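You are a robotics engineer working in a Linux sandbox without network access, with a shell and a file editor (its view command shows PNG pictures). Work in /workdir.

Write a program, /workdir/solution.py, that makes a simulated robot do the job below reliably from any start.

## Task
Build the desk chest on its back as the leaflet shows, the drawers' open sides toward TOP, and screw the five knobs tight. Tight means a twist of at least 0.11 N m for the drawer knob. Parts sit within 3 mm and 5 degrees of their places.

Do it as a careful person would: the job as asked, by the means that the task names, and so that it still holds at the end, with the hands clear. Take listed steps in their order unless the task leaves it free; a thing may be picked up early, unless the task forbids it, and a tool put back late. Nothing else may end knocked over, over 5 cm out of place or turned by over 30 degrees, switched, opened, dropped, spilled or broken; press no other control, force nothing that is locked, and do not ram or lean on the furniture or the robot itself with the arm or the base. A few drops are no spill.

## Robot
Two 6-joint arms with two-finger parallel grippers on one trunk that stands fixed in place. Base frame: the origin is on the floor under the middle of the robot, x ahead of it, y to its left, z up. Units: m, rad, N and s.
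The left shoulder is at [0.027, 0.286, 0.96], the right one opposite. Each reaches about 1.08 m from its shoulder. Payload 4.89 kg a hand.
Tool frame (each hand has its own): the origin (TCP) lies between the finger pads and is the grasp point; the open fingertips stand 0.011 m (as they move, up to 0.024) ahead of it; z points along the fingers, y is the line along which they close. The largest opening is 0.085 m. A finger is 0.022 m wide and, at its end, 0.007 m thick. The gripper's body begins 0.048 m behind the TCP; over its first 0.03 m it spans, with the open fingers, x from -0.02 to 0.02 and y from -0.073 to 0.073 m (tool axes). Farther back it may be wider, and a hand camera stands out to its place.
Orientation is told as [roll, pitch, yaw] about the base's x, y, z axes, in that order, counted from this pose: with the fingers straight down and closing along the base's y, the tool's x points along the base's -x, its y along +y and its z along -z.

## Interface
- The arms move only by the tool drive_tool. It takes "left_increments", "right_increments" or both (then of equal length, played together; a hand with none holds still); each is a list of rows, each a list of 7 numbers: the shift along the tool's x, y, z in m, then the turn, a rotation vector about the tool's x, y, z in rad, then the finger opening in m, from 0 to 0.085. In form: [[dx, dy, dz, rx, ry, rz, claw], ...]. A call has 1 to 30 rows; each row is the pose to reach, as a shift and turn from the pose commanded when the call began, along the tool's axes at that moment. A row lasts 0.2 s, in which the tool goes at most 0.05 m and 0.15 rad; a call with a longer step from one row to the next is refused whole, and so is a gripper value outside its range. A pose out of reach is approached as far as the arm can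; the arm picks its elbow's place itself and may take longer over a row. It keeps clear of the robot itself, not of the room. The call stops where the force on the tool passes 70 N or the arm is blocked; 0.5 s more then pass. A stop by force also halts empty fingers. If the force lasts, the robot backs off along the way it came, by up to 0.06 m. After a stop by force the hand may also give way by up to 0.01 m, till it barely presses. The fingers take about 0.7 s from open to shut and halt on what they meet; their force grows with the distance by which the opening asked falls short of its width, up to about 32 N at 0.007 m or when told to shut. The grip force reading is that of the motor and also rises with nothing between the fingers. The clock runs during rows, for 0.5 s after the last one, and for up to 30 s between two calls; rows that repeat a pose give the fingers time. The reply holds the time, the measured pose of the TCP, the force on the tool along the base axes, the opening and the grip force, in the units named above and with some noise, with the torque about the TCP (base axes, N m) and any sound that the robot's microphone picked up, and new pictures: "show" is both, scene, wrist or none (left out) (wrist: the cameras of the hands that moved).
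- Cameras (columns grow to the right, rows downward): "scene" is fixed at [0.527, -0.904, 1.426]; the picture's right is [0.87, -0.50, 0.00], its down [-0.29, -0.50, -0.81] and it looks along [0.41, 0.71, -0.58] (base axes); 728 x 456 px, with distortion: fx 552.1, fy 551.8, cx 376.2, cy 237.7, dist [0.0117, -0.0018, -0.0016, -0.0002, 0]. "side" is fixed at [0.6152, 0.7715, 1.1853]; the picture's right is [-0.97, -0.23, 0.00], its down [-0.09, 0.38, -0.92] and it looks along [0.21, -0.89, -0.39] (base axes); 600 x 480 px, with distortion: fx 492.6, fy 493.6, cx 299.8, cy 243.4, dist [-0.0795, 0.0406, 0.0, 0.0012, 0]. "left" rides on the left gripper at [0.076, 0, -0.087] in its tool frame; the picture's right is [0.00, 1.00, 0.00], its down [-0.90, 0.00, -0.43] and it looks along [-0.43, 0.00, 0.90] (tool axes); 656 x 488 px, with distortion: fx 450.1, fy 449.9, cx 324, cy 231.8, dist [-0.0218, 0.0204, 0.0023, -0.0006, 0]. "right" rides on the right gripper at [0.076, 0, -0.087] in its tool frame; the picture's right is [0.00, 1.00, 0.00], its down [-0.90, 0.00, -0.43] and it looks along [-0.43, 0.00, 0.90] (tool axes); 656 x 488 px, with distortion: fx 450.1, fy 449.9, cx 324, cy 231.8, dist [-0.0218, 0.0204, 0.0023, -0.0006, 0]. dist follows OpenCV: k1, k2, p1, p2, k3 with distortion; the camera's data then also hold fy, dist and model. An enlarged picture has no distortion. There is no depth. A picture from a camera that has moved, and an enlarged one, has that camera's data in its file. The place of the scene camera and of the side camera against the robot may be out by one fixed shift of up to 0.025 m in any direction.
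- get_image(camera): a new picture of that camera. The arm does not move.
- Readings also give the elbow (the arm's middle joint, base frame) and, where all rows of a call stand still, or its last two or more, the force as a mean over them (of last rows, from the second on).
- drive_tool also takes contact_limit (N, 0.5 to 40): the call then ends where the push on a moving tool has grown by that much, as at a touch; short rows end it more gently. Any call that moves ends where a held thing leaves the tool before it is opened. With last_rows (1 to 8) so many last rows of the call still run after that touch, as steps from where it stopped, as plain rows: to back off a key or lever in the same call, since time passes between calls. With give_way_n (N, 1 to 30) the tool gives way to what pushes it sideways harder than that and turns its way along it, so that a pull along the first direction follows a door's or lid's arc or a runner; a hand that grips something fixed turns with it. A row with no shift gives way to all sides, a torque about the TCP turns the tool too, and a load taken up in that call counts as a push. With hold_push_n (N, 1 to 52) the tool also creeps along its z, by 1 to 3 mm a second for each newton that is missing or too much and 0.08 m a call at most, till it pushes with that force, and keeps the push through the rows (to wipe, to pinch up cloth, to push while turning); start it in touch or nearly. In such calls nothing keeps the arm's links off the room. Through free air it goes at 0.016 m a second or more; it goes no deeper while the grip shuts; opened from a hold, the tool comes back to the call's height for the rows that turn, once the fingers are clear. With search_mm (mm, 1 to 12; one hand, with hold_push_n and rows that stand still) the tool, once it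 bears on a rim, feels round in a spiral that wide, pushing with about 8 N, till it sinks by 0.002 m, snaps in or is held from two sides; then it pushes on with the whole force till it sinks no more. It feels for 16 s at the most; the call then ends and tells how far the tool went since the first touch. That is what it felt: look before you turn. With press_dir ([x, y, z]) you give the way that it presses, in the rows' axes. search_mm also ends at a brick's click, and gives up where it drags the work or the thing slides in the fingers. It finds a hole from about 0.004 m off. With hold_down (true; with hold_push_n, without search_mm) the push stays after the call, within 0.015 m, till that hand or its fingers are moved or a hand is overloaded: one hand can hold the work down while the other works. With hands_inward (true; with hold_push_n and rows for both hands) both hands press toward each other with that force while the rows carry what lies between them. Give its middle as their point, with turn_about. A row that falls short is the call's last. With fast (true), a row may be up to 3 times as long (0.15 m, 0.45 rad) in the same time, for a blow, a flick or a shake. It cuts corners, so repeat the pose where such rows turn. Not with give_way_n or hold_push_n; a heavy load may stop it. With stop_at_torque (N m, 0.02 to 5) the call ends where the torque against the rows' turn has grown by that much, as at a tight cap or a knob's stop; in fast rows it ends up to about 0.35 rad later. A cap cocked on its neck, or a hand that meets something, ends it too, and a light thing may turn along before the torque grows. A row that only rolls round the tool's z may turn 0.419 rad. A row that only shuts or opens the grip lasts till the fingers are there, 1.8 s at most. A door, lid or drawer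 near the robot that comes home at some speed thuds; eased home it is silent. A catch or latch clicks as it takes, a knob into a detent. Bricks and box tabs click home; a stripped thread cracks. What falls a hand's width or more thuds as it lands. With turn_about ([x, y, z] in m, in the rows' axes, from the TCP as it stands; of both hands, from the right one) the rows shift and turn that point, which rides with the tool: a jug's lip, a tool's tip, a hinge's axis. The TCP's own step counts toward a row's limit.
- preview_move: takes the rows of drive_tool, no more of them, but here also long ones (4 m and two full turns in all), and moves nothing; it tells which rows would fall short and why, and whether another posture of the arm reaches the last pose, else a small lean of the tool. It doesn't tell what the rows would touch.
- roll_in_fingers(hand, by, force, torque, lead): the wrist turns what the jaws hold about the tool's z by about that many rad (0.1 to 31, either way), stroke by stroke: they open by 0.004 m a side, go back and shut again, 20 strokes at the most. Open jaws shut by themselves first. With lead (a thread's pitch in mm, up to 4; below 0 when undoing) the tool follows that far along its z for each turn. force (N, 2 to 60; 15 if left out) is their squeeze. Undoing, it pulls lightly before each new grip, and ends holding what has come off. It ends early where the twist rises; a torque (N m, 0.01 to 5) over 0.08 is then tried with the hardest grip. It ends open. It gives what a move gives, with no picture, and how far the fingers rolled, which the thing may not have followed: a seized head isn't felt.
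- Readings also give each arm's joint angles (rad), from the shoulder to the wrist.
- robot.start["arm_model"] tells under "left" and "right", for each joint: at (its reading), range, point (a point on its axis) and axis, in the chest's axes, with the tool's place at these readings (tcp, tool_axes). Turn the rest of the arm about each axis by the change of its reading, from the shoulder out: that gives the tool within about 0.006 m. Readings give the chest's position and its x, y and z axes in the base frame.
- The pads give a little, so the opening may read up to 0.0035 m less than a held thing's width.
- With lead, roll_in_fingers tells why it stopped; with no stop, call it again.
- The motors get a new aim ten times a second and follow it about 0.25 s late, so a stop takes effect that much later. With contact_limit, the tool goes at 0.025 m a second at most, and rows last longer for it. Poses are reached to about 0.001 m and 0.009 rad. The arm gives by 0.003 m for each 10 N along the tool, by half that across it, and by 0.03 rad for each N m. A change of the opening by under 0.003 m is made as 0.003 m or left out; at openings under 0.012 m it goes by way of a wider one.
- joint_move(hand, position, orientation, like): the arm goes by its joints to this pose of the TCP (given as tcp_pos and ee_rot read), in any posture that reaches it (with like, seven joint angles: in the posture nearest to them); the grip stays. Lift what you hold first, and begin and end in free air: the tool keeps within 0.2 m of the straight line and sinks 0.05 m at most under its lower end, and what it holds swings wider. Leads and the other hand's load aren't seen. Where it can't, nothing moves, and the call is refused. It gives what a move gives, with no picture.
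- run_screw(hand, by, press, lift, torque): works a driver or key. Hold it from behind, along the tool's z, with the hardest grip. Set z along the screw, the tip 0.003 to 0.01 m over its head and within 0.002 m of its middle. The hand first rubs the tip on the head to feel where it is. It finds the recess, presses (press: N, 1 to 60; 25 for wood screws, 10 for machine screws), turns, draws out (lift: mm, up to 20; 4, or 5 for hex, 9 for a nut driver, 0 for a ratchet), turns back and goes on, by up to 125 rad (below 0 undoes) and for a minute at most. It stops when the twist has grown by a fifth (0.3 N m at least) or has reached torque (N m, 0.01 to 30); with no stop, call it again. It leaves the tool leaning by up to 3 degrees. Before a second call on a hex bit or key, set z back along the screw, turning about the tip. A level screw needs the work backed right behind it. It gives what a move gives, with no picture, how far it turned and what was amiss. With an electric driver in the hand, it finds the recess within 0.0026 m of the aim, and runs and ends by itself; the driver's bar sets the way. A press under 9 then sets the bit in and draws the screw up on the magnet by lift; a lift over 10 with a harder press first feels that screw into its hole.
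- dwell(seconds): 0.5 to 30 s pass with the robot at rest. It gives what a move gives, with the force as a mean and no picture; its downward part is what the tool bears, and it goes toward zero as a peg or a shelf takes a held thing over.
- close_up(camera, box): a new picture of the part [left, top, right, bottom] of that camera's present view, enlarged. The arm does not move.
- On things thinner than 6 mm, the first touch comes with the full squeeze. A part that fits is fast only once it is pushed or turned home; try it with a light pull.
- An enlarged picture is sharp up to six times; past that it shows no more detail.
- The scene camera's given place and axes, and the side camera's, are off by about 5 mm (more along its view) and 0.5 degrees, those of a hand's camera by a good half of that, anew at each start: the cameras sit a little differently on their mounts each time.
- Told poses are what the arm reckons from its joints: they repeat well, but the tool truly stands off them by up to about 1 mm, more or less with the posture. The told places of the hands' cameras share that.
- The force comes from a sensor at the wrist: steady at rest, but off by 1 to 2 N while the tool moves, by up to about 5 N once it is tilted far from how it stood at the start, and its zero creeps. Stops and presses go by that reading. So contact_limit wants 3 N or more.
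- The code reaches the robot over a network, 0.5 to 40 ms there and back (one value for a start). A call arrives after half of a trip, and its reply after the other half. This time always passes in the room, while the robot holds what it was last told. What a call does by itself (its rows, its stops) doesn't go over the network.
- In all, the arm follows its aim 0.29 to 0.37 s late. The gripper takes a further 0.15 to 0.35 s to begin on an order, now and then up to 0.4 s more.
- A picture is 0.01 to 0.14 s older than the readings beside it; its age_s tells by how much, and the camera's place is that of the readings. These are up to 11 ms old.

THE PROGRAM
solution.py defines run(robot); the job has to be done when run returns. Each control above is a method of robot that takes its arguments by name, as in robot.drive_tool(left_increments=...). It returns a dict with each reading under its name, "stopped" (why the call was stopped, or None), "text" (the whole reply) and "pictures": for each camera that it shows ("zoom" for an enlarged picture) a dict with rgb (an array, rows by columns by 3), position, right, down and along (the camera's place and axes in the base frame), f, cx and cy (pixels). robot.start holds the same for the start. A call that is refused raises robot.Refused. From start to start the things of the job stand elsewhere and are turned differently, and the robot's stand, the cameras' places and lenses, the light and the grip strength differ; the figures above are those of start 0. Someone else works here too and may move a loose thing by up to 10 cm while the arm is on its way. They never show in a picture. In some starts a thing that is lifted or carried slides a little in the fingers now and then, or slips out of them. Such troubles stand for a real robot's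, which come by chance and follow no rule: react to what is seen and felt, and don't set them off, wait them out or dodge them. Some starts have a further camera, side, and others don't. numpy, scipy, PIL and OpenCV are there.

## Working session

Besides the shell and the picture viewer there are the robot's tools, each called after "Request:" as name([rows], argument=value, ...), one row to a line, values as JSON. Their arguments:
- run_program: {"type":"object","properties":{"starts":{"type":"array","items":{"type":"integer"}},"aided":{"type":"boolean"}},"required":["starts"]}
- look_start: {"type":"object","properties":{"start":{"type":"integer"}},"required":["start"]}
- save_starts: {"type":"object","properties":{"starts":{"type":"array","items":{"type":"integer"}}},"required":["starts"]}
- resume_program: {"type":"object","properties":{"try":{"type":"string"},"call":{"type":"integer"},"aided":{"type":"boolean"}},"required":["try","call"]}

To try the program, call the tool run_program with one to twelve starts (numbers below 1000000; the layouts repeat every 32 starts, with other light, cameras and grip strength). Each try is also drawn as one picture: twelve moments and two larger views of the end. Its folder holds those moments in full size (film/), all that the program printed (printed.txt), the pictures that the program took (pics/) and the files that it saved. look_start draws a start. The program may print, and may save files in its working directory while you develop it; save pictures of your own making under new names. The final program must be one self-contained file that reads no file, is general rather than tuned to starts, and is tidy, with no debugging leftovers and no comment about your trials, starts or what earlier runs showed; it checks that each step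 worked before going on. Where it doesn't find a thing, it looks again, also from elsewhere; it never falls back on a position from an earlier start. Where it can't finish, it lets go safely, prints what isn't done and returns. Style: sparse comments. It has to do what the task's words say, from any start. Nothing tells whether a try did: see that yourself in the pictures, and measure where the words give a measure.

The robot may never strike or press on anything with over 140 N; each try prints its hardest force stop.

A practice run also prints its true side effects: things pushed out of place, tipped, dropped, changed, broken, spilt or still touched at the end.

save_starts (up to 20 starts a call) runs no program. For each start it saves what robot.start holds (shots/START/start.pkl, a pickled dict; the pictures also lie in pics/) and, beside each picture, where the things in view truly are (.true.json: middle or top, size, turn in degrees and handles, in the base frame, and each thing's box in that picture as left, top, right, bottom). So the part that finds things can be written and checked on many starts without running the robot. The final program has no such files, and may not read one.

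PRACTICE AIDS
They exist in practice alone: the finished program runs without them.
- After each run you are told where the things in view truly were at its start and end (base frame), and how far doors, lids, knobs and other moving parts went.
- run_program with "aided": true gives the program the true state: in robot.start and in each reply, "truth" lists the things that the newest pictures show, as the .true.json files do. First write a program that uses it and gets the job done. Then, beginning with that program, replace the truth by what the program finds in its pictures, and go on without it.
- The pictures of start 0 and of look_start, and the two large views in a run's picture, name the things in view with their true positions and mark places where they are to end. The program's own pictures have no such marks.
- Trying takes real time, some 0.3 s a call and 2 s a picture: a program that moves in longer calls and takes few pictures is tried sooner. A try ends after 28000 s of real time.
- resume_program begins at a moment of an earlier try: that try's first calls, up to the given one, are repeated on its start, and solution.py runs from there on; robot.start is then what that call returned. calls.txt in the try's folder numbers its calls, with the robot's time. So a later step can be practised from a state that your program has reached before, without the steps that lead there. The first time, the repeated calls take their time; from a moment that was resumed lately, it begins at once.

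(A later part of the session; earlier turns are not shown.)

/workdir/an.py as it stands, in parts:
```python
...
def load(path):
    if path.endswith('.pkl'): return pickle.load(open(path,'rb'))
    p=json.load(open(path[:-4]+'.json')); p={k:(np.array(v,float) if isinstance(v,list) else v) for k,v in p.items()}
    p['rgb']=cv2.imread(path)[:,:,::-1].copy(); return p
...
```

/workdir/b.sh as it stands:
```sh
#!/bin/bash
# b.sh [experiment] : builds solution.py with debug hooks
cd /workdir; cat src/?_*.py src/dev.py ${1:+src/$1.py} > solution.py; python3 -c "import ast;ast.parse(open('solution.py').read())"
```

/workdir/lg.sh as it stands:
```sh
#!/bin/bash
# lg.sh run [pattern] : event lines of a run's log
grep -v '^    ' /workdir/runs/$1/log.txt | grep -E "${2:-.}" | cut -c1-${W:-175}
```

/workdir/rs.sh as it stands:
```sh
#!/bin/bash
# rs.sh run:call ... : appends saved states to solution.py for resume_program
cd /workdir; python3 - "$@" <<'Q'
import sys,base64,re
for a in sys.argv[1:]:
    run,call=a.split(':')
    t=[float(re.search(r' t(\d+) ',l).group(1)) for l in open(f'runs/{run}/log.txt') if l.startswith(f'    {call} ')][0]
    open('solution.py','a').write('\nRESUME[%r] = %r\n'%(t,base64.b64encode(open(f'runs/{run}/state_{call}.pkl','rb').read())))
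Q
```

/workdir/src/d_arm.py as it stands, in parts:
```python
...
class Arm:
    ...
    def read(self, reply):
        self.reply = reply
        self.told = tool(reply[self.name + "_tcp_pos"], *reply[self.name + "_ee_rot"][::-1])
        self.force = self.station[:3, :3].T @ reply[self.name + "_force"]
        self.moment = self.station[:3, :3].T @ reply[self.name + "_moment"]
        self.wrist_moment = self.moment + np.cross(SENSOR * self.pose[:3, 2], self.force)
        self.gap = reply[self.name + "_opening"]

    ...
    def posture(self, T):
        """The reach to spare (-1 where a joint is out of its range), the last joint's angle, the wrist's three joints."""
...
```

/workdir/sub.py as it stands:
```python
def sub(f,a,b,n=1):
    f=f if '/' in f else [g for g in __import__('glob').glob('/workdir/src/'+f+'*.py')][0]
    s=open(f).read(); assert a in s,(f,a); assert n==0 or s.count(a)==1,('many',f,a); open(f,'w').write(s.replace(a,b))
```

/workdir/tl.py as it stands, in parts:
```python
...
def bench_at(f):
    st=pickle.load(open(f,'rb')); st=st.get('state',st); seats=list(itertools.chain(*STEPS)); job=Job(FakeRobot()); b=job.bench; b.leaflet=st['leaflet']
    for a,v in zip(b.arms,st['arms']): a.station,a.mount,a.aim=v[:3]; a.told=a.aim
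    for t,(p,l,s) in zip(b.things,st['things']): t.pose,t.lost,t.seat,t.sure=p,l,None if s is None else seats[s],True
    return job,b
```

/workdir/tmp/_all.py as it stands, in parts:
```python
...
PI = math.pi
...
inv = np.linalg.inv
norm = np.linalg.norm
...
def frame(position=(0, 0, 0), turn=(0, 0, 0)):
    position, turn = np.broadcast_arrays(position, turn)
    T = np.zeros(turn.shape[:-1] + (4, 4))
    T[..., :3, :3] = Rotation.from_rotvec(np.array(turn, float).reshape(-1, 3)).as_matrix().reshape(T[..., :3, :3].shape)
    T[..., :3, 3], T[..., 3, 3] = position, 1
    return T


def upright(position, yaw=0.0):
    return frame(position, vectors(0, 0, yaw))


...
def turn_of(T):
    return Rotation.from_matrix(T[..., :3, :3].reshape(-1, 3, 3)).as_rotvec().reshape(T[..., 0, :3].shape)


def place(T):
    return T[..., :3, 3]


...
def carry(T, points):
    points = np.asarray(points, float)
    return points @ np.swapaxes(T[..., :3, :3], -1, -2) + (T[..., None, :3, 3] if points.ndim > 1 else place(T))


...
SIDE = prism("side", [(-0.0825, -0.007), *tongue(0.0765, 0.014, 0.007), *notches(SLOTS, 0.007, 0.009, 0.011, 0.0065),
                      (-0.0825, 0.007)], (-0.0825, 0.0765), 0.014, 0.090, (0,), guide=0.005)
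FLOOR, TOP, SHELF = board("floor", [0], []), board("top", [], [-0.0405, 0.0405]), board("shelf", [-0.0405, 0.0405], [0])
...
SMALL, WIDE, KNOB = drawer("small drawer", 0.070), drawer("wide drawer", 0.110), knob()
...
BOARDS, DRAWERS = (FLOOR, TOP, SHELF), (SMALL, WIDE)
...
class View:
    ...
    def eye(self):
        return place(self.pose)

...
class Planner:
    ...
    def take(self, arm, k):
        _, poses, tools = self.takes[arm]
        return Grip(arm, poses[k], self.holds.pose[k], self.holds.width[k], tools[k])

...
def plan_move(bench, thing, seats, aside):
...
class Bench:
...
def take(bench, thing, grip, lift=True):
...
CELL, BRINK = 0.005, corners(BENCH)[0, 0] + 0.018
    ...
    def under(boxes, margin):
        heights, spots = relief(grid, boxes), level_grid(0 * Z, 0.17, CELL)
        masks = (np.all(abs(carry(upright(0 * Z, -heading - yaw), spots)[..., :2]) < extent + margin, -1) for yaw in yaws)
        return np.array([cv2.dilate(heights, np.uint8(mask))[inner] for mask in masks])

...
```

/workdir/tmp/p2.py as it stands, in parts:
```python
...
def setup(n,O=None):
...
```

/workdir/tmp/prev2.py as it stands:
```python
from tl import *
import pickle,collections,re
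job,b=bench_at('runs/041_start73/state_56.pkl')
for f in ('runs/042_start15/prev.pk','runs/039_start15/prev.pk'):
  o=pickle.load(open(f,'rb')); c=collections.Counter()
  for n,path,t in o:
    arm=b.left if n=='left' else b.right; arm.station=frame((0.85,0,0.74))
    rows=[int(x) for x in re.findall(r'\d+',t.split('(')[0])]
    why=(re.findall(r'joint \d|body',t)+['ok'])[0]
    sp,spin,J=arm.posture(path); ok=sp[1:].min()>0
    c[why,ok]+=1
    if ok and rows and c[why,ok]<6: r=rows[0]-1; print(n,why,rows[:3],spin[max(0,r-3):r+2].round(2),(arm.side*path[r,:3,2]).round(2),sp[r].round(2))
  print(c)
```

```bash
cd /workdir && cat > tmp/prev3.py <<'Q'
from tl import *
import pickle,collections,re,glob
job,b=bench_at('runs/041_start73/state_56.pkl')
s=pickle.load(open(sorted(glob.glob('shots/*/start.pkl'))[0],'rb'))
def fk(n,q):
    m=s['arm_model'][n]; T=np.eye(4)
    for k in (0,1,3,4,5,6):
        p=np.array(m['point'][k]); R=frame(turn=np.array(m['axis'][k])*(q[k]-m['at'][k])); T=T@frame(p)@R@frame(-p)
    t=frame(m['tcp']); t[:3,:3]=np.array(m['tool_axes']).T
    return frame((0,0,0.96))@T@t
o=pickle.load(open('runs/042_start15/prev.pk','rb')); k=0
for n,path,t in o:
    if 'joint 6' not in t: continue
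    arm=b.left if n=='left' else b.right; arm.station=frame((0.85,0,0.74))
    sp,spin,J=arm.posture(path)
    q=np.array(s['arm_model'][n]['at']); qs=[]
    for T in path:
        f=lambda q:(lambda D:np.r_[place(D),turn_of(D)])(inv(fk(n,q))@arm.station@T)
        q=least_squares(f,q).x; qs.append(q)
    print(n,t[:170]); print(np.c_[np.array(qs),spin][[0,10,20,25,27,29] if len(qs)==30 else [0,-1]].round(2)); k+=1
    if k>2: break
Q
PYTHONPATH=.:$PYTHONPATH python3 tmp/prev3.py
```

```text
left left hand would fall short: row 29, 30 (row 29: joint 6 at its end (1 is at the shoulder); short by 0.003 m and 1.047 rad; another posture of the arm reaches the last pos
[[ 0.15  0.27  0.    1.52  1.8   1.57  0.15  0.15]
 [ 0.05  0.56 -0.    1.33  1.39  1.79  1.19  1.19]
 [-0.39  0.85 -0.    1.05  0.78  1.28  1.71  1.71]
 [-0.63  0.84 -0.    1.18  0.65  0.95  1.69  1.69]
 [-0.72  0.82 -0.    1.27  0.6   0.81  1.62  1.62]
 [-0.76  1.1  -0.    1.31  0.84  0.74  1.57  1.57]]
left left hand would fall short: row 26, 27, 28, 29, 30 (row 26: joint 6 at its end (1 is at the shoulder); short by 0.005 m and 1.117 rad; another posture of the arm reaches 
[[ 0.15  0.27  0.    1.52  1.8   1.57  0.15  0.15]
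 [ 0.02  0.49  0.    1.45  1.4   1.73  1.31  1.31]
 [-0.5   0.61 -0.    1.48  1.01  1.2   1.77  1.77]
 [-0.85  0.54 -0.    1.74  0.91  0.83  1.71  1.71]
 [-0.96  0.52 -0.    1.83  0.86  0.71  1.63  1.63]
 [-1.01  0.9  -0.    1.87  1.2   0.64  1.57  1.57]]
left left hand would fall short: row 27, 28, 29, 30 (row 27: joint 6 at its end (1 is at the shoulder); short by 0.002 m and 0.611 rad; another posture of the arm reaches the 
[[ 0.15  0.27  0.    1.52  1.8   1.57  0.15  0.15]
 [ 0.13  0.48 -0.    1.44  1.52  1.68  1.32  1.32]
 [-0.22  0.5  -0.    1.6   1.34  1.08  2.04  2.04]
 [-0.43  0.34 -0.    1.94  1.53  0.71  2.24  2.24]
 [-0.51  0.27 -0.    2.12  1.67  0.56  2.35  2.35]
 [-0.55  0.68 -0.    2.25  2.27  0.48  2.42  2.42]]
```

```bash
cd /workdir && python3 - <<'Q'
from sub import sub
sub('d_','''        spare = 0.817 - norm(joints[..., 2, :], axis=-1)
''','''        reach = norm(joints[..., 2, :], axis=-1)
''')
sub('d_','''        bend = to_knee + np.arccos(np.clip((0.817 - spare) / 0.784 - 0.0344 / (0.817 - spare), -1, 1)) - to_wrist
        able = (abs(toward_forearm + 0.1) < 0.8) & (abs(spin) < 2.9) & (bend < 3.12) & (spare < 0.52) & (self.side * wrist[..., 1] > -0.7)
        return np.where(able, spare, -1), spin''','''        forearm = to_knee + np.arccos(np.clip((reach ** 2 + FOREARM ** 2 - UPPER_ARM ** 2) / (2 * reach * FOREARM), -1, 1))
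        in_range = (abs(toward_forearm + 0.1) < 0.8) & (abs(spin) < 2.9) & (forearm - to_wrist < 3.12)
        able = in_range & (reach > 0.297) & (self.side * wrist[..., 1] > -0.7)
        return np.where(able, UPPER_ARM + FOREARM - reach, -1), spin''')
sub('d_','''SLACK = 0.010 ''','''UPPER_ARM, FOREARM = 0.425, 0.392
SLACK = 0.010 ''')
Q
PYTHONPATH=.:$PYTHONPATH python3 tmp/prev2.py | grep Counter; cat tmp/edge.py; cat tmp/p2.py | head -30
```

```text
Counter({('ok', np.True_): 311, ('joint 4', np.False_): 79, ('joint 6', np.True_): 27, ('ok', np.False_): 20, ('joint 3', np.True_): 2, ('body', np.True_): 1})
Counter({('ok', np.True_): 440, ('ok', np.False_): 45, ('joint 6', np.True_): 7, ('body', np.False_): 6, ('joint 6', np.False_): 2})
exec(open('/workdir/tmp/p2.py').read().split("if __name__")[0].replace('plan.meeting is not None','False'))
for shape,idx in ((SIDE,0),(SHELF,4)):
  for flip in (1,-1):
    for yaw in np.arange(8)*PI/4:
        if shape is SHELF and (flip<0 or yaw>3): continue
        job,b=setup(9); th=b.things[idx]
        th.pose=upright((BRINK,-0.12,shape.body.half[1]),yaw)@frame(turn=flip*PI/2*X)
        print(flip,round(yaw,2),end='')
        for _ in range(4):
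            t=time.time(); plan=plan_move(b,th,th.seats,False); show(b,th,plan,t)
            if plan is None or plan.seat: break
            th.pose=plan.put.pose
exec(open('/workdir/tl.py').read())
import json
OS={0:(0.899,-0.1),4:(0.899,-0.1),5:(0.899,-0.05),6:(0.849,0),15:(0.849,0),9:(0.849,0.05)}
for k in (1,8,11,14): OS[k]=(0.849,-0.1)
for k in (2,3,7,10,12,13): OS[k]=(0.849,-0.05)
def setup(n,O=None):
    job=Job(FakeRobot(n)); b=job.bench; S=frame((*OS[n],0.74))
    for a in b.arms: a.station=S if O is None else frame((*O,0.74))
    d=json.load(open(glob.glob(f'/workdir/shots/{n}/pics/*scene.true.json')[0])); d=d if isinstance(d,list) else d['things']
    for t in d:
        sh={'small drawer':SMALL,'wide drawer':WIDE,'drawer knob':KNOB}.get(t['name'])
        if sh:
            th=next(x for x in b.things if x.lost and x.shape is sh); th.lost=False; th.sure=True
            th.pose=upright((*(np.array(t['centre'][:2])-OS[n]),sh.height/2),np.radians(t['yaw']))
    b.leaflet=upright((0.17,0.1,0))@frame(turn=0.52*Y)@upright(LEAFLET.body.half*Z,PI/2)
    return job,b
def desc(g):
    z=g.hold[:3,2]; tip=carry(g.hold,(0,0,fingertip(g.width)))
    return '%s w%.0f tip%s tilt%.2f'%(g.arm.name[0],g.width*1000,np.round(tip*1000).astype(int),np.arccos(-g.tool[2,2]))
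def show(b,th,plan,t):
    if plan is None: print('   NO PLAN',th.shape.name); return
    a=plan.take.arm; boxes=b.boxes(th)
    park=tool(carry(inv(a.station),a.shoulder+(0.45,0.05*a.side,0.08)))
    r0=a.route(park,backed(plan.take.tool),b.boxes())
    end=plan.meeting@plan.take.hold if plan.meeting is not None else shifted(plan.put.tool,z=0.025+(th.shape.guide if plan.seat else 0))
    a.width=plan.take.width; load=carry(inv(plan.take.hold),th.shape.core); t1=time.time()
    r1=a.route(shifted(plan.take.tool,z=0.018),end,boxes,load,a.width)
    print('  %-13s %.2f %s %s'%(th.shape.name,plan.cost,desc(plan.take),'' if np.allclose(plan.take.tool,plan.take.pose@plan.take.hold) else 'LEAN %.2f'%norm(turn_of(plan.take.tool@inv(plan.take.pose@plan.take.hold)))),'->',('HAND '+desc(plan.put) if plan.meeting is not None else plan.seat.name if plan.seat else 'spot %s up%s'%(place(plan.put.pose).round(2),plan.put.pose[2,:3].round())), 'R',None if r0 is None else len(r0),None if r1 is None else (len(r1),round(carry(r1,load)[...,2].min(1).mean(),3)),'%.1f+%.1fs'%(t1-t,time.time()-t1))
def play(job,b,steps):
    for step in steps:
```

```bash
cd /workdir && cat > tmp/edge2.py <<'Q'
exec(open('/workdir/tmp/p2.py').read().split("if __name__")[0].replace('plan.meeting is not None','False'))
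import sys
O=eval(sys.argv[1])
for shape,idx in ((SIDE,0),(SHELF,4)):
  for y in (-0.4,-0.2,0,0.1,0.52):
    print(shape.name,y,end=': ')
    for flip,yaw in ((1,0),(1,0.8),(1,1.57),(1,3.14),(1,4.7),(-1,0),(-1,1.57)):
        job,b=setup(9,O); th=b.things[idx]
        for t in b.things:
            if (t.shape is KNOB or t.shape in DRAWERS) and norm(place(t.pose)[:2]-(BRINK,y))<0.2: t.lost=True
        th.pose=upright((BRINK,y,shape.body.half[1]),yaw)@frame(turn=flip*PI/2*X)
        plan=plan_move(b,th,th.seats,False)
        print('  -  ' if plan is None else '%s%4.1f%s'%(plan.take.arm.name[0],plan.cost,'!' if plan.seat else ' '),end=' ',flush=True)
    print()
Q
(PYTHONPATH=.:$PYTHONPATH timeout 570 python3 tmp/edge2.py "(0.849,0.05)" > tmp/e1.txt 2>&1 &  PYTHONPATH=.:$PYTHONPATH timeout 570 python3 tmp/edge2.py "(0.899,-0.1)" > tmp/e2.txt 2>&1; wait); cat tmp/e1.txt tmp/e2.txt
```

```text
side -0.4: r 6.8! l 9.0  l11.6  l 6.8    -   l 4.3! l 6.2  
side -0.2: l 7.4  l 8.5  l11.3  l 6.6    -   l 4.3! l 5.9  
side 0:   -     -     -     -   r 4.5! r 7.5  r 4.5! 
side 0.1: r 4.3! r 7.6  r 8.2  r12.0  r 5.6! r 7.6  r 4.7! 
side 0.52:   -     -     -   l 5.9!   -   l 3.8! l 7.4  
shelf -0.4: l 5.1! l 4.5! l 7.1  l 4.6! l 6.6  l 7.1  l 5.2! 
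shelf -0.2: l 5.1! l 4.5! l 6.2! l 4.6! l 5.7! l 6.9  l 5.1! 
shelf 0:   -     -     -     -     -     -     -   
shelf 0.1: r 4.6! r 7.9  r 6.7  r 5.1! r 6.2  r 7.4  r 5.1! 
shelf 0.52:   -     -     -   l 3.9!   -   l 4.3! l 6.9! 
side -0.4: r 6.8! r 7.7  l16.9    -   r 7.8    -   l11.5  
side -0.2: l 7.7  l 8.7  l11.6  l 6.7  l 6.2! l 4.9! l 6.2  
side 0: l 7.5  l 8.4  r11.2  l 6.7  r 5.5! l 4.9!   -   
side 0.1:   -     -     -   l 6.8  r 4.2!   -     -   
side 0.52: r 4.5! r 8.1  r 9.0  l 6.6  r 7.4  l 6.5  r 5.4! 
shelf -0.4: r 5.5! r11.3  l10.3  l10.6  r 8.4  l10.6  l 9.4! 
shelf -0.2: l 5.5! l 6.0! l 7.0  l 5.0! l 6.5  l 7.0  l 5.9! 
shelf 0: l 5.5! l 5.6! r 5.9! l 5.0!   -   l 7.0  l 5.9! 
shelf 0.1:   -   l 5.6! r 6.6!   -   r 6.2    -     -   
shelf 0.52: r 4.8! r11.2  r 8.1  r 5.3! r 7.7  l 6.8  r 5.9! 
```

```bash
cd /workdir && python3 - <<'Q'
from sub import sub
sub('i_d','''        goal = (under(fixed, 0.012) < 0.001) & (abs(spots[..., 0] - BRINK) < CELL)
''','''        off_middle = abs(carry(bench.left.station, spots)[..., 1]) > 0.13  # right before the trunk no hand can lie level
        goal = (under(fixed, 0.012) < 0.001) & (abs(spots[..., 0] - BRINK) < CELL) & off_middle & (norm(spots - place(lie), axis=-1) > 0.04)
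''')
Q
./b.sh x6 && ./rs.sh 038_start73:124 038_start64:225 038_start74:211 038_start66:165
```

```text
(no output)
```

Request:
resume_program(try="038_start73", call=124, aided=true)

```text
start 73: the program ran to its end; ended at 403 s after 106 calls; force stops 0; side effects: none; picture: runs/043_start73/film.png
truly, at the start (base frame, m): chest side middle [0.74, 0.47, 0.789], turned 90.0 degrees; chest side middle [0.739, 0.415, 0.789], turned -90.0 degrees; chest top middle [0.91, 0.37, 0.787], turned -90.0 degrees; chest shelf middle [0.96, 0.37, 0.787], turned -90.0 degrees; chest floor middle [0.86, 0.37, 0.787], turned -90.0 degrees; drawer divider middle [0.785, 0.36, 0.786], turned -90.0 degrees; drawer divider middle [0.785, 0.308, 0.786], turned -90.0 degrees; drawer divider middle [0.785, 0.256, 0.786], turned -90.0 degrees; chest foot middle [0.69, 0.345, 0.787], turned -90.0 degrees; chest foot middle [0.69, 0.275, 0.787], turned -90.0 degrees; small drawer middle [0.696, -0.26, 0.787], turned 66.0 degrees; small drawer middle [0.801, -0.199, 0.787], turned 155.0 degrees; small drawer middle [0.809, -0.475, 0.787], turned -118.0 degrees; wide drawer middle [1.065, -0.126, 0.787], turned 96.0 degrees; wide drawer middle [0.993, -0.331, 0.787], turned 157.0 degrees; drawer knob middle [0.719, -0.356, 0.751], turned 122.0 degrees
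truly, at the end (base frame, m): chest side middle [0.848, 0.173, 0.79], turned 90.0 degrees; chest side middle [0.85, -0.073, 0.79], turned -90.0 degrees; chest top middle [0.91, 0.37, 0.787], turned -90.0 degrees; chest shelf middle [0.96, 0.37, 0.787], turned -90.0 degrees; chest floor middle [0.86, 0.37, 0.787], turned -90.0 degrees; drawer divider middle [0.785, 0.36, 0.786], turned -90.0 degrees; drawer divider middle [0.785, 0.308, 0.786], turned -90.0 degrees; drawer divider middle [0.785, 0.256, 0.786], turned -90.0 degrees; chest foot middle [0.69, 0.345, 0.787], turned -90.0 degrees; chest foot middle [0.69, 0.275, 0.787], turned -90.0 degrees; small drawer middle [0.696, -0.26, 0.787], turned 66.0 degrees; small drawer middle [0.801, -0.2, 0.787], turned 156.0 degrees; small drawer middle [0.809, -0.475, 0.787], turned -118.0 degrees; wide drawer middle [1.065, -0.126, 0.787], turned 96.0 degrees; wide drawer middle [0.993, -0.331, 0.787], turned 157.0 degrees; drawer knob middle [0.719, -0.356, 0.751], turned 122.0 degrees
CRASH RuntimeError('enough 18')
```

```bash
cd /workdir && W=170 ./lg.sh 043_start73 'ADV|PLAN|LANE|TROUBLE|search|regard|seated'
```

```text
ADVANCE call 1 open 19
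PLAN side T[ 0.0008 -0.1564  0.0153][ 1.62  0.   -0.01]  NONE
 LANE 25 T[ 0.001  -0.1564  0.0153][ 1.62  0.   -0.01] T[-0.229  -0.1964  0.0153][ 1.62  0.   -0.01] 1s
PLAN knob T[-0.2062 -0.1264  0.0121][-0.  -0.  -1.6] aside 3.92 l w23 tip[ 0  0 -5] tilt0.00 -> T[-0.15    0.12    0.0115][0. 0. 0.]
 regard 7 True s0.59/0.61 d[ 1.4  0.  -1.7][ 0 -7  0] TAKEN truth[  19 -526  -25] y122.0 t0
ADVANCE call 23 open 19
PLAN side T[ 0.0008 -0.1564  0.015 ][ 1.62 -0.   -0.01]  NONE
 LANE 24 T[ 0.001  -0.1564  0.015 ][ 1.62 -0.   -0.01] T[-0.229  -0.1864  0.015 ][ 1.62 -0.   -0.01] 1s
 search 016_rev_r side [-0.229 -0.186  0.03 ] [0.67, 0.67, 0.67] T[-0.214  -0.1807  0.0061][ 1.58 -0.06 -0.07] truth[-2  0  0] y-2.0 t90 2s
 search 020_close_r side [-0.214 -0.181  0.006] [0.64, 0.64, 0.58] T[-0.2148 -0.1809  0.0076][ 1.57 -0.05 -0.07] truth[-1  1 -1] y-2.0 t90 1s
ADVANCE call 56 open 19
PLAN side T[-0.2148 -0.1813  0.0072][ 1.57 -0.05 -0.07]  7.75 l w14 tip[-51   0   0] tilt1.56 -> T[-0.15   -0.16    0.0795][-1.21  1.21  1.21]
 regard 25 False s0.42/0.49 d[ 4.5  0.1 -4.2][ 1 -2  1] TAKEN truth[ 1  1 -1] y0.0 t90
ADVANCE call 76 open 19
PLAN side T[-0.1492 -0.1599  0.0813][-1.21  1.21  1.21]  2.35 r w14 tip[13  0  0] tilt0.91 -> right side
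 regard 30 True s0.58/0.59 d[1.4 0.2 0.8][ 0 -8  1] TAKEN truth[ 0  0 -2] y-90.0 t0
 regard 32 True s0.56/0.56 d[-0.1  0.3 -0.2][1 4 1]  truth[ 0  0 -2] y-90.0 t0
 check 034_home_r side seated s0.57 vis0.43 d[ 1.2 -0.1 -0.4][ 3 11  9] truth[-1  1 -1] y-90.0 t0
```

Request:
resume_program(try="038_start64", call=225, aided=true)

```text
start 64: the program ran to its end; ended at 716 s after 179 calls; force stops 0; side effects: none; picture: runs/044_start64/film.png
truly, at the start (base frame, m): chest side middle [0.79, 0.32, 0.789], turned 90.0 degrees; chest side middle [0.789, 0.265, 0.789], turned -90.0 degrees; chest top middle [0.96, 0.22, 0.787], turned -90.0 degrees; chest shelf middle [1.01, 0.22, 0.787], turned -90.0 degrees; chest floor middle [0.91, 0.22, 0.787], turned -90.0 degrees; drawer divider middle [0.835, 0.21, 0.786], turned -90.0 degrees; drawer divider middle [0.835, 0.158, 0.786], turned -90.0 degrees; drawer divider middle [0.835, 0.106, 0.786], turned -90.0 degrees; chest foot middle [0.74, 0.195, 0.787], turned -90.0 degrees; chest foot middle [0.74, 0.125, 0.787], turned -90.0 degrees; small drawer middle [1.075, -0.25, 0.787], turned -55.0 degrees; small drawer middle [0.794, -0.46, 0.787], turned 157.0 degrees; small drawer middle [0.903, -0.335, 0.787], turned -67.0 degrees; wide drawer middle [1.073, -0.386, 0.787], turned -89.0 degrees; wide drawer middle [0.961, -0.44, 0.787], turned -156.0 degrees; drawer knob middle [0.785, -0.311, 0.751], turned 155.0 degrees
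truly, at the end (base frame, m): chest side middle [0.9, 0.023, 0.79], turned 90.0 degrees; chest side middle [0.9, -0.224, 0.79], turned -90.0 degrees; chest top middle [0.96, 0.221, 0.787], turned -90.0 degrees; chest shelf middle [1.01, 0.22, 0.787], turned -90.0 degrees; chest floor middle [0.7, -0.379, 0.782], turned -90.0 degrees; drawer divider middle [0.835, 0.21, 0.786], turned -90.0 degrees; drawer divider middle [0.835, 0.158, 0.786], turned -90.0 degrees; drawer divider middle [0.835, 0.111, 0.787], turned -90.0 degrees; chest foot middle [0.74, 0.195, 0.787], turned -90.0 degrees; chest foot middle [0.74, 0.125, 0.787], turned -90.0 degrees; small drawer middle [1.075, -0.25, 0.787], turned -55.0 degrees; small drawer middle [0.794, -0.46, 0.787], turned 157.0 degrees; small drawer middle [0.903, -0.335, 0.787], turned -67.0 degrees; wide drawer middle [1.073, -0.386, 0.787], turned -89.0 degrees; wide drawer middle [0.961, -0.44, 0.787], turned -156.0 degrees; drawer knob middle [0.785, -0.311, 0.751], turned 155.0 degrees
CRASH RuntimeError('enough 18')
```

Request:
resume_program(try="038_start74", call=211, aided=true)

```text
start 74: the program ran to its end; ended at 549 s after 154 calls; force stops 0; side effects: none; picture: runs/045_start74/film.png
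truly, at the start (base frame, m): chest side middle [0.74, 0.37, 0.789], turned 90.0 degrees; chest side middle [0.739, 0.315, 0.789], turned -90.0 degrees; chest top middle [0.91, 0.27, 0.787], turned -90.0 degrees; chest shelf middle [0.96, 0.27, 0.787], turned -90.0 degrees; chest floor middle [0.86, 0.27, 0.787], turned -90.0 degrees; drawer divider middle [0.785, 0.26, 0.786], turned -90.0 degrees; drawer divider middle [0.785, 0.208, 0.786], turned -90.0 degrees; drawer divider middle [0.785, 0.156, 0.786], turned -90.0 degrees; chest foot middle [0.69, 0.245, 0.787], turned -90.0 degrees; chest foot middle [0.69, 0.175, 0.787], turned -90.0 degrees; small drawer middle [0.805, -0.406, 0.787], turned 118.0 degrees; small drawer middle [0.919, -0.316, 0.787], turned -31.0 degrees; small drawer middle [1.049, -0.332, 0.787], turned -158.0 degrees; wide drawer middle [1.025, -0.205, 0.787], turned 72.0 degrees; wide drawer middle [0.906, -0.493, 0.787], turned -75.0 degrees; drawer knob middle [0.677, -0.016, 0.751], turned 53.0 degrees
truly, at the end (base frame, m): chest side middle [0.849, 0.074, 0.79], turned 90.0 degrees; chest side middle [0.85, -0.173, 0.79], turned -90.0 degrees; chest top middle [0.782, -0.05, 0.792], turned -90.0 degrees; chest shelf middle [0.985, 0.159, 0.762], turned -92.0 degrees; chest floor middle [0.908, -0.05, 0.792], turned -90.0 degrees; drawer divider middle [0.785, 0.26, 0.786], turned -90.0 degrees; drawer divider middle [0.785, 0.208, 0.786], turned -90.0 degrees; drawer divider middle [0.785, 0.156, 0.786], turned -90.0 degrees; chest foot middle [0.69, 0.245, 0.787], turned -90.0 degrees; chest foot middle [0.69, 0.175, 0.787], turned -90.0 degrees; small drawer middle [0.805, -0.406, 0.787], turned 118.0 degrees; small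 drawer middle [0.919, -0.316, 0.787], turned -31.0 degrees; small drawer middle [1.049, -0.332, 0.787], turned -158.0 degrees; wide drawer middle [1.025, -0.205, 0.787], turned 72.0 degrees; wide drawer middle [0.906, -0.493, 0.787], turned -75.0 degrees; drawer knob middle [0.677, -0.016, 0.751], turned 53.0 degrees
Trouble: there is no way to get at the shelf
Trouble: there is no way to get at the shelf
Trouble: there is no way to get at the shelf
Trouble: there is no way to get at the shelf
Trouble: there is no way to get at the shelf
Trouble: there is no way to get at the shelf
Trouble: there is no way to get at the shelf
Trouble: there is no way to get at the shelf
CRASH RuntimeError('enough 16')
```

```bash
cd /workdir; for r in 044_start64 045_start74; do echo == $r; W=150 ./lg.sh $r 'ADV|PLAN|LANE|TROUBLE|close|seated|CRASH'; done
```

```text
== 044_start64
ADVANCE call 1 open 19
PLAN floor T[-0.054   0.0211  0.064 ][ 0.06 -0.09  1.59] aside 5.37 r w12 tip[0 0 0] tilt0.10 -> T[-0.15    0.04    0.0425][0.   0.   1.57]
ADVANCE call 19 open 19
PLAN side T[0.0019 0.1562 0.03  ][0.01 1.66 2.66]  NONE
 LANE 38 T[0.001  0.1562 0.03  ][0.01 1.66 2.66] T[-0.229  -0.0338  0.03  ][0.01 1.66 2.66] 1s
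PLAN floor T[-0.1494  0.0399  0.0411][ 0.   -0.01  1.58] aside 5.75 r w12 tip[0 0 8] tilt0.01 -> T[-0.2    -0.28    0.0425][0.   0.   1.57]
ADVANCE call 41 open 19
PLAN side T[0.0017 0.1557 0.0309][0.02 1.66 2.66]  NONE
 LANE 24 T[0.001  0.1557 0.0309][0.02 1.66 2.66] T[-0.229  -0.0341  0.0309][ 0.03 -1.64 -2.63] 1s
PLAN knob T[-0.2057  0.0086  0.0113][-0.   -0.   -0.67] aside 4.27 r w23 tip[ 0  0 -5] tilt0.00 -> T[-0.075  -0.28    0.0115][0.   0.   0.79]
ADVANCE call 63 open 19
PLAN side T[0.002  0.1563 0.0296][0.01 1.65 2.66]  NONE
 LANE 36 T[0.001  0.1563 0.0296][0.01 1.65 2.66] T[-0.229  -0.0335  0.0296][ 0.04 -1.64 -2.63] 1s
 search 032_close_l side [-0.007  0.155  0.021] [0.7, 0.7, 0.64] T[-0.0065  0.1537  0.0209][ 1.68 -0.03 -0.03] truth[-1  0  1] y90.0 t96 1s
ADVANCE call 96 open 19
PLAN side T[-0.0064  0.1534  0.0205][ 1.68 -0.03 -0.03]  NONE
 LANE 36 T[-0.009   0.1534  0.0205][ 1.68 -0.03 -0.03] T[-0.229  -0.0366  0.0205][ 1.68 -0.03 -0.03] 1s
 search 045_close_l side [-0.192  0.065  0.007] [0.71, 0.71, 0.71] T[-0.1918  0.0642  0.0056][1.55 0.33 0.32] truth[-2 -1  1] y11.0 t90 1s
 check 041_rev_l side seated s0.74 vis0.30 d[ 1.8  0.  -0.7][ 2  1 -2] truth[-1 -1  0] y-90.0 t0
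 search 056_close_l divider [-0.064  0.21   0.046] [0.71, 0.7, 0.7] T[-0.0645  0.2104  0.046 ][-0.13  0.01  0.  ] truth[0 0 1] y-90.0 t8 1s
ADVANCE call 150 open 19
PLAN side T[-0.1919  0.064   0.0058][1.55 0.32 0.32]  5.44 l w14 tip[-67   0 -18] tilt1.57 -> left side
PLAN side T[-0.1919  0.064   0.0058][1.55 0.32 0.32]  5.62 l w14 tip[-67   0 -18] tilt1.57 -> left side
PLAN side T[-0.1919  0.064   0.0058][1.55 0.32 0.32]  5.76 l w14 tip[-67   0 -27] tilt1.57 -> left side
 check 065_home_l side seated s0.59 vis0.41 d[0.5 0.4 0.3][8 0 0] truth[ 0 -1  0] y90.0 t180
CRASH Traceback (most recent call last):
== 045_start74
ADVANCE call 1 open 16
PLAN shelf T[0.1354 0.2092 0.0223][ 0.91 -0.97 -1.38]  NONE
 LANE 82 T[0.138  0.2092 0.0223][ 0.91 -0.97 -1.38] T[-0.232   0.5192  0.0223][ 1.21 -0.08 -0.09] 1s
TROUBLE there is no way to get at the shelf
ADVANCE call 20 open 16
PLAN shelf T[0.1353 0.2091 0.0223][ 0.91 -0.97 -1.38]  NONE
 LANE 82 T[0.138  0.2091 0.0223][ 0.91 -0.97 -1.38] T[-0.232   0.5191  0.0223][ 1.21 -0.08 -0.09] 1s
TROUBLE there is no way to get at the shelf
ADVANCE call 39 open 16
PLAN shelf T[0.1351 0.2093 0.0228][ 0.91 -0.97 -1.38]  NONE
 LANE 82 T[0.138  0.2093 0.0228][ 0.91 -0.97 -1.38] T[-0.232   0.5193  0.0228][ 1.21 -0.08 -0.09] 1s
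TROUBLE there is no way to get at the shelf
ADVANCE call 58 open 16
PLAN shelf T[0.1355 0.209  0.0219][ 0.91 -0.97 -1.38]  NONE
 LANE 82 T[0.138  0.209  0.0219][ 0.91 -0.97 -1.38] T[-0.232   0.519   0.0219][ 1.21 -0.08 -0.09] 1s
TROUBLE there is no way to get at the shelf
ADVANCE call 77 open 16
PLAN shelf T[0.1353 0.2096 0.0221][ 0.91 -0.97 -1.38]  NONE
 LANE 82 T[0.138  0.2096 0.0221][ 0.91 -0.97 -1.38] T[-0.232   0.5196  0.0221][ 1.21 -0.08 -0.09] 1s
TROUBLE there is no way to get at the shelf
ADVANCE call 96 open 16
PLAN shelf T[0.135  0.2094 0.0225][ 0.91 -0.97 -1.38]  NONE
 LANE 82 T[0.138  0.2094 0.0225][ 0.91 -0.97 -1.38] T[-0.232   0.5194  0.0225][ 1.2  -0.08 -0.09] 1s
TROUBLE there is no way to get at the shelf
ADVANCE call 115 open 16
PLAN shelf T[0.1355 0.2093 0.022 ][ 0.91 -0.97 -1.38]  NONE
 LANE 82 T[0.138  0.2093 0.022 ][ 0.91 -0.97 -1.38] T[-0.232   0.5193  0.022 ][ 1.21 -0.08 -0.09] 1s
TROUBLE there is no way to get at the shelf
ADVANCE call 134 open 16
PLAN shelf T[0.1353 0.2093 0.0221][ 0.91 -0.97 -1.38]  NONE
 LANE 82 T[0.138  0.2093 0.0221][ 0.91 -0.97 -1.38] T[-0.232   0.5193  0.0221][ 1.21 -0.08 -0.09] 1s
TROUBLE there is no way to get at the shelf
CRASH Traceback (most recent call last):
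```

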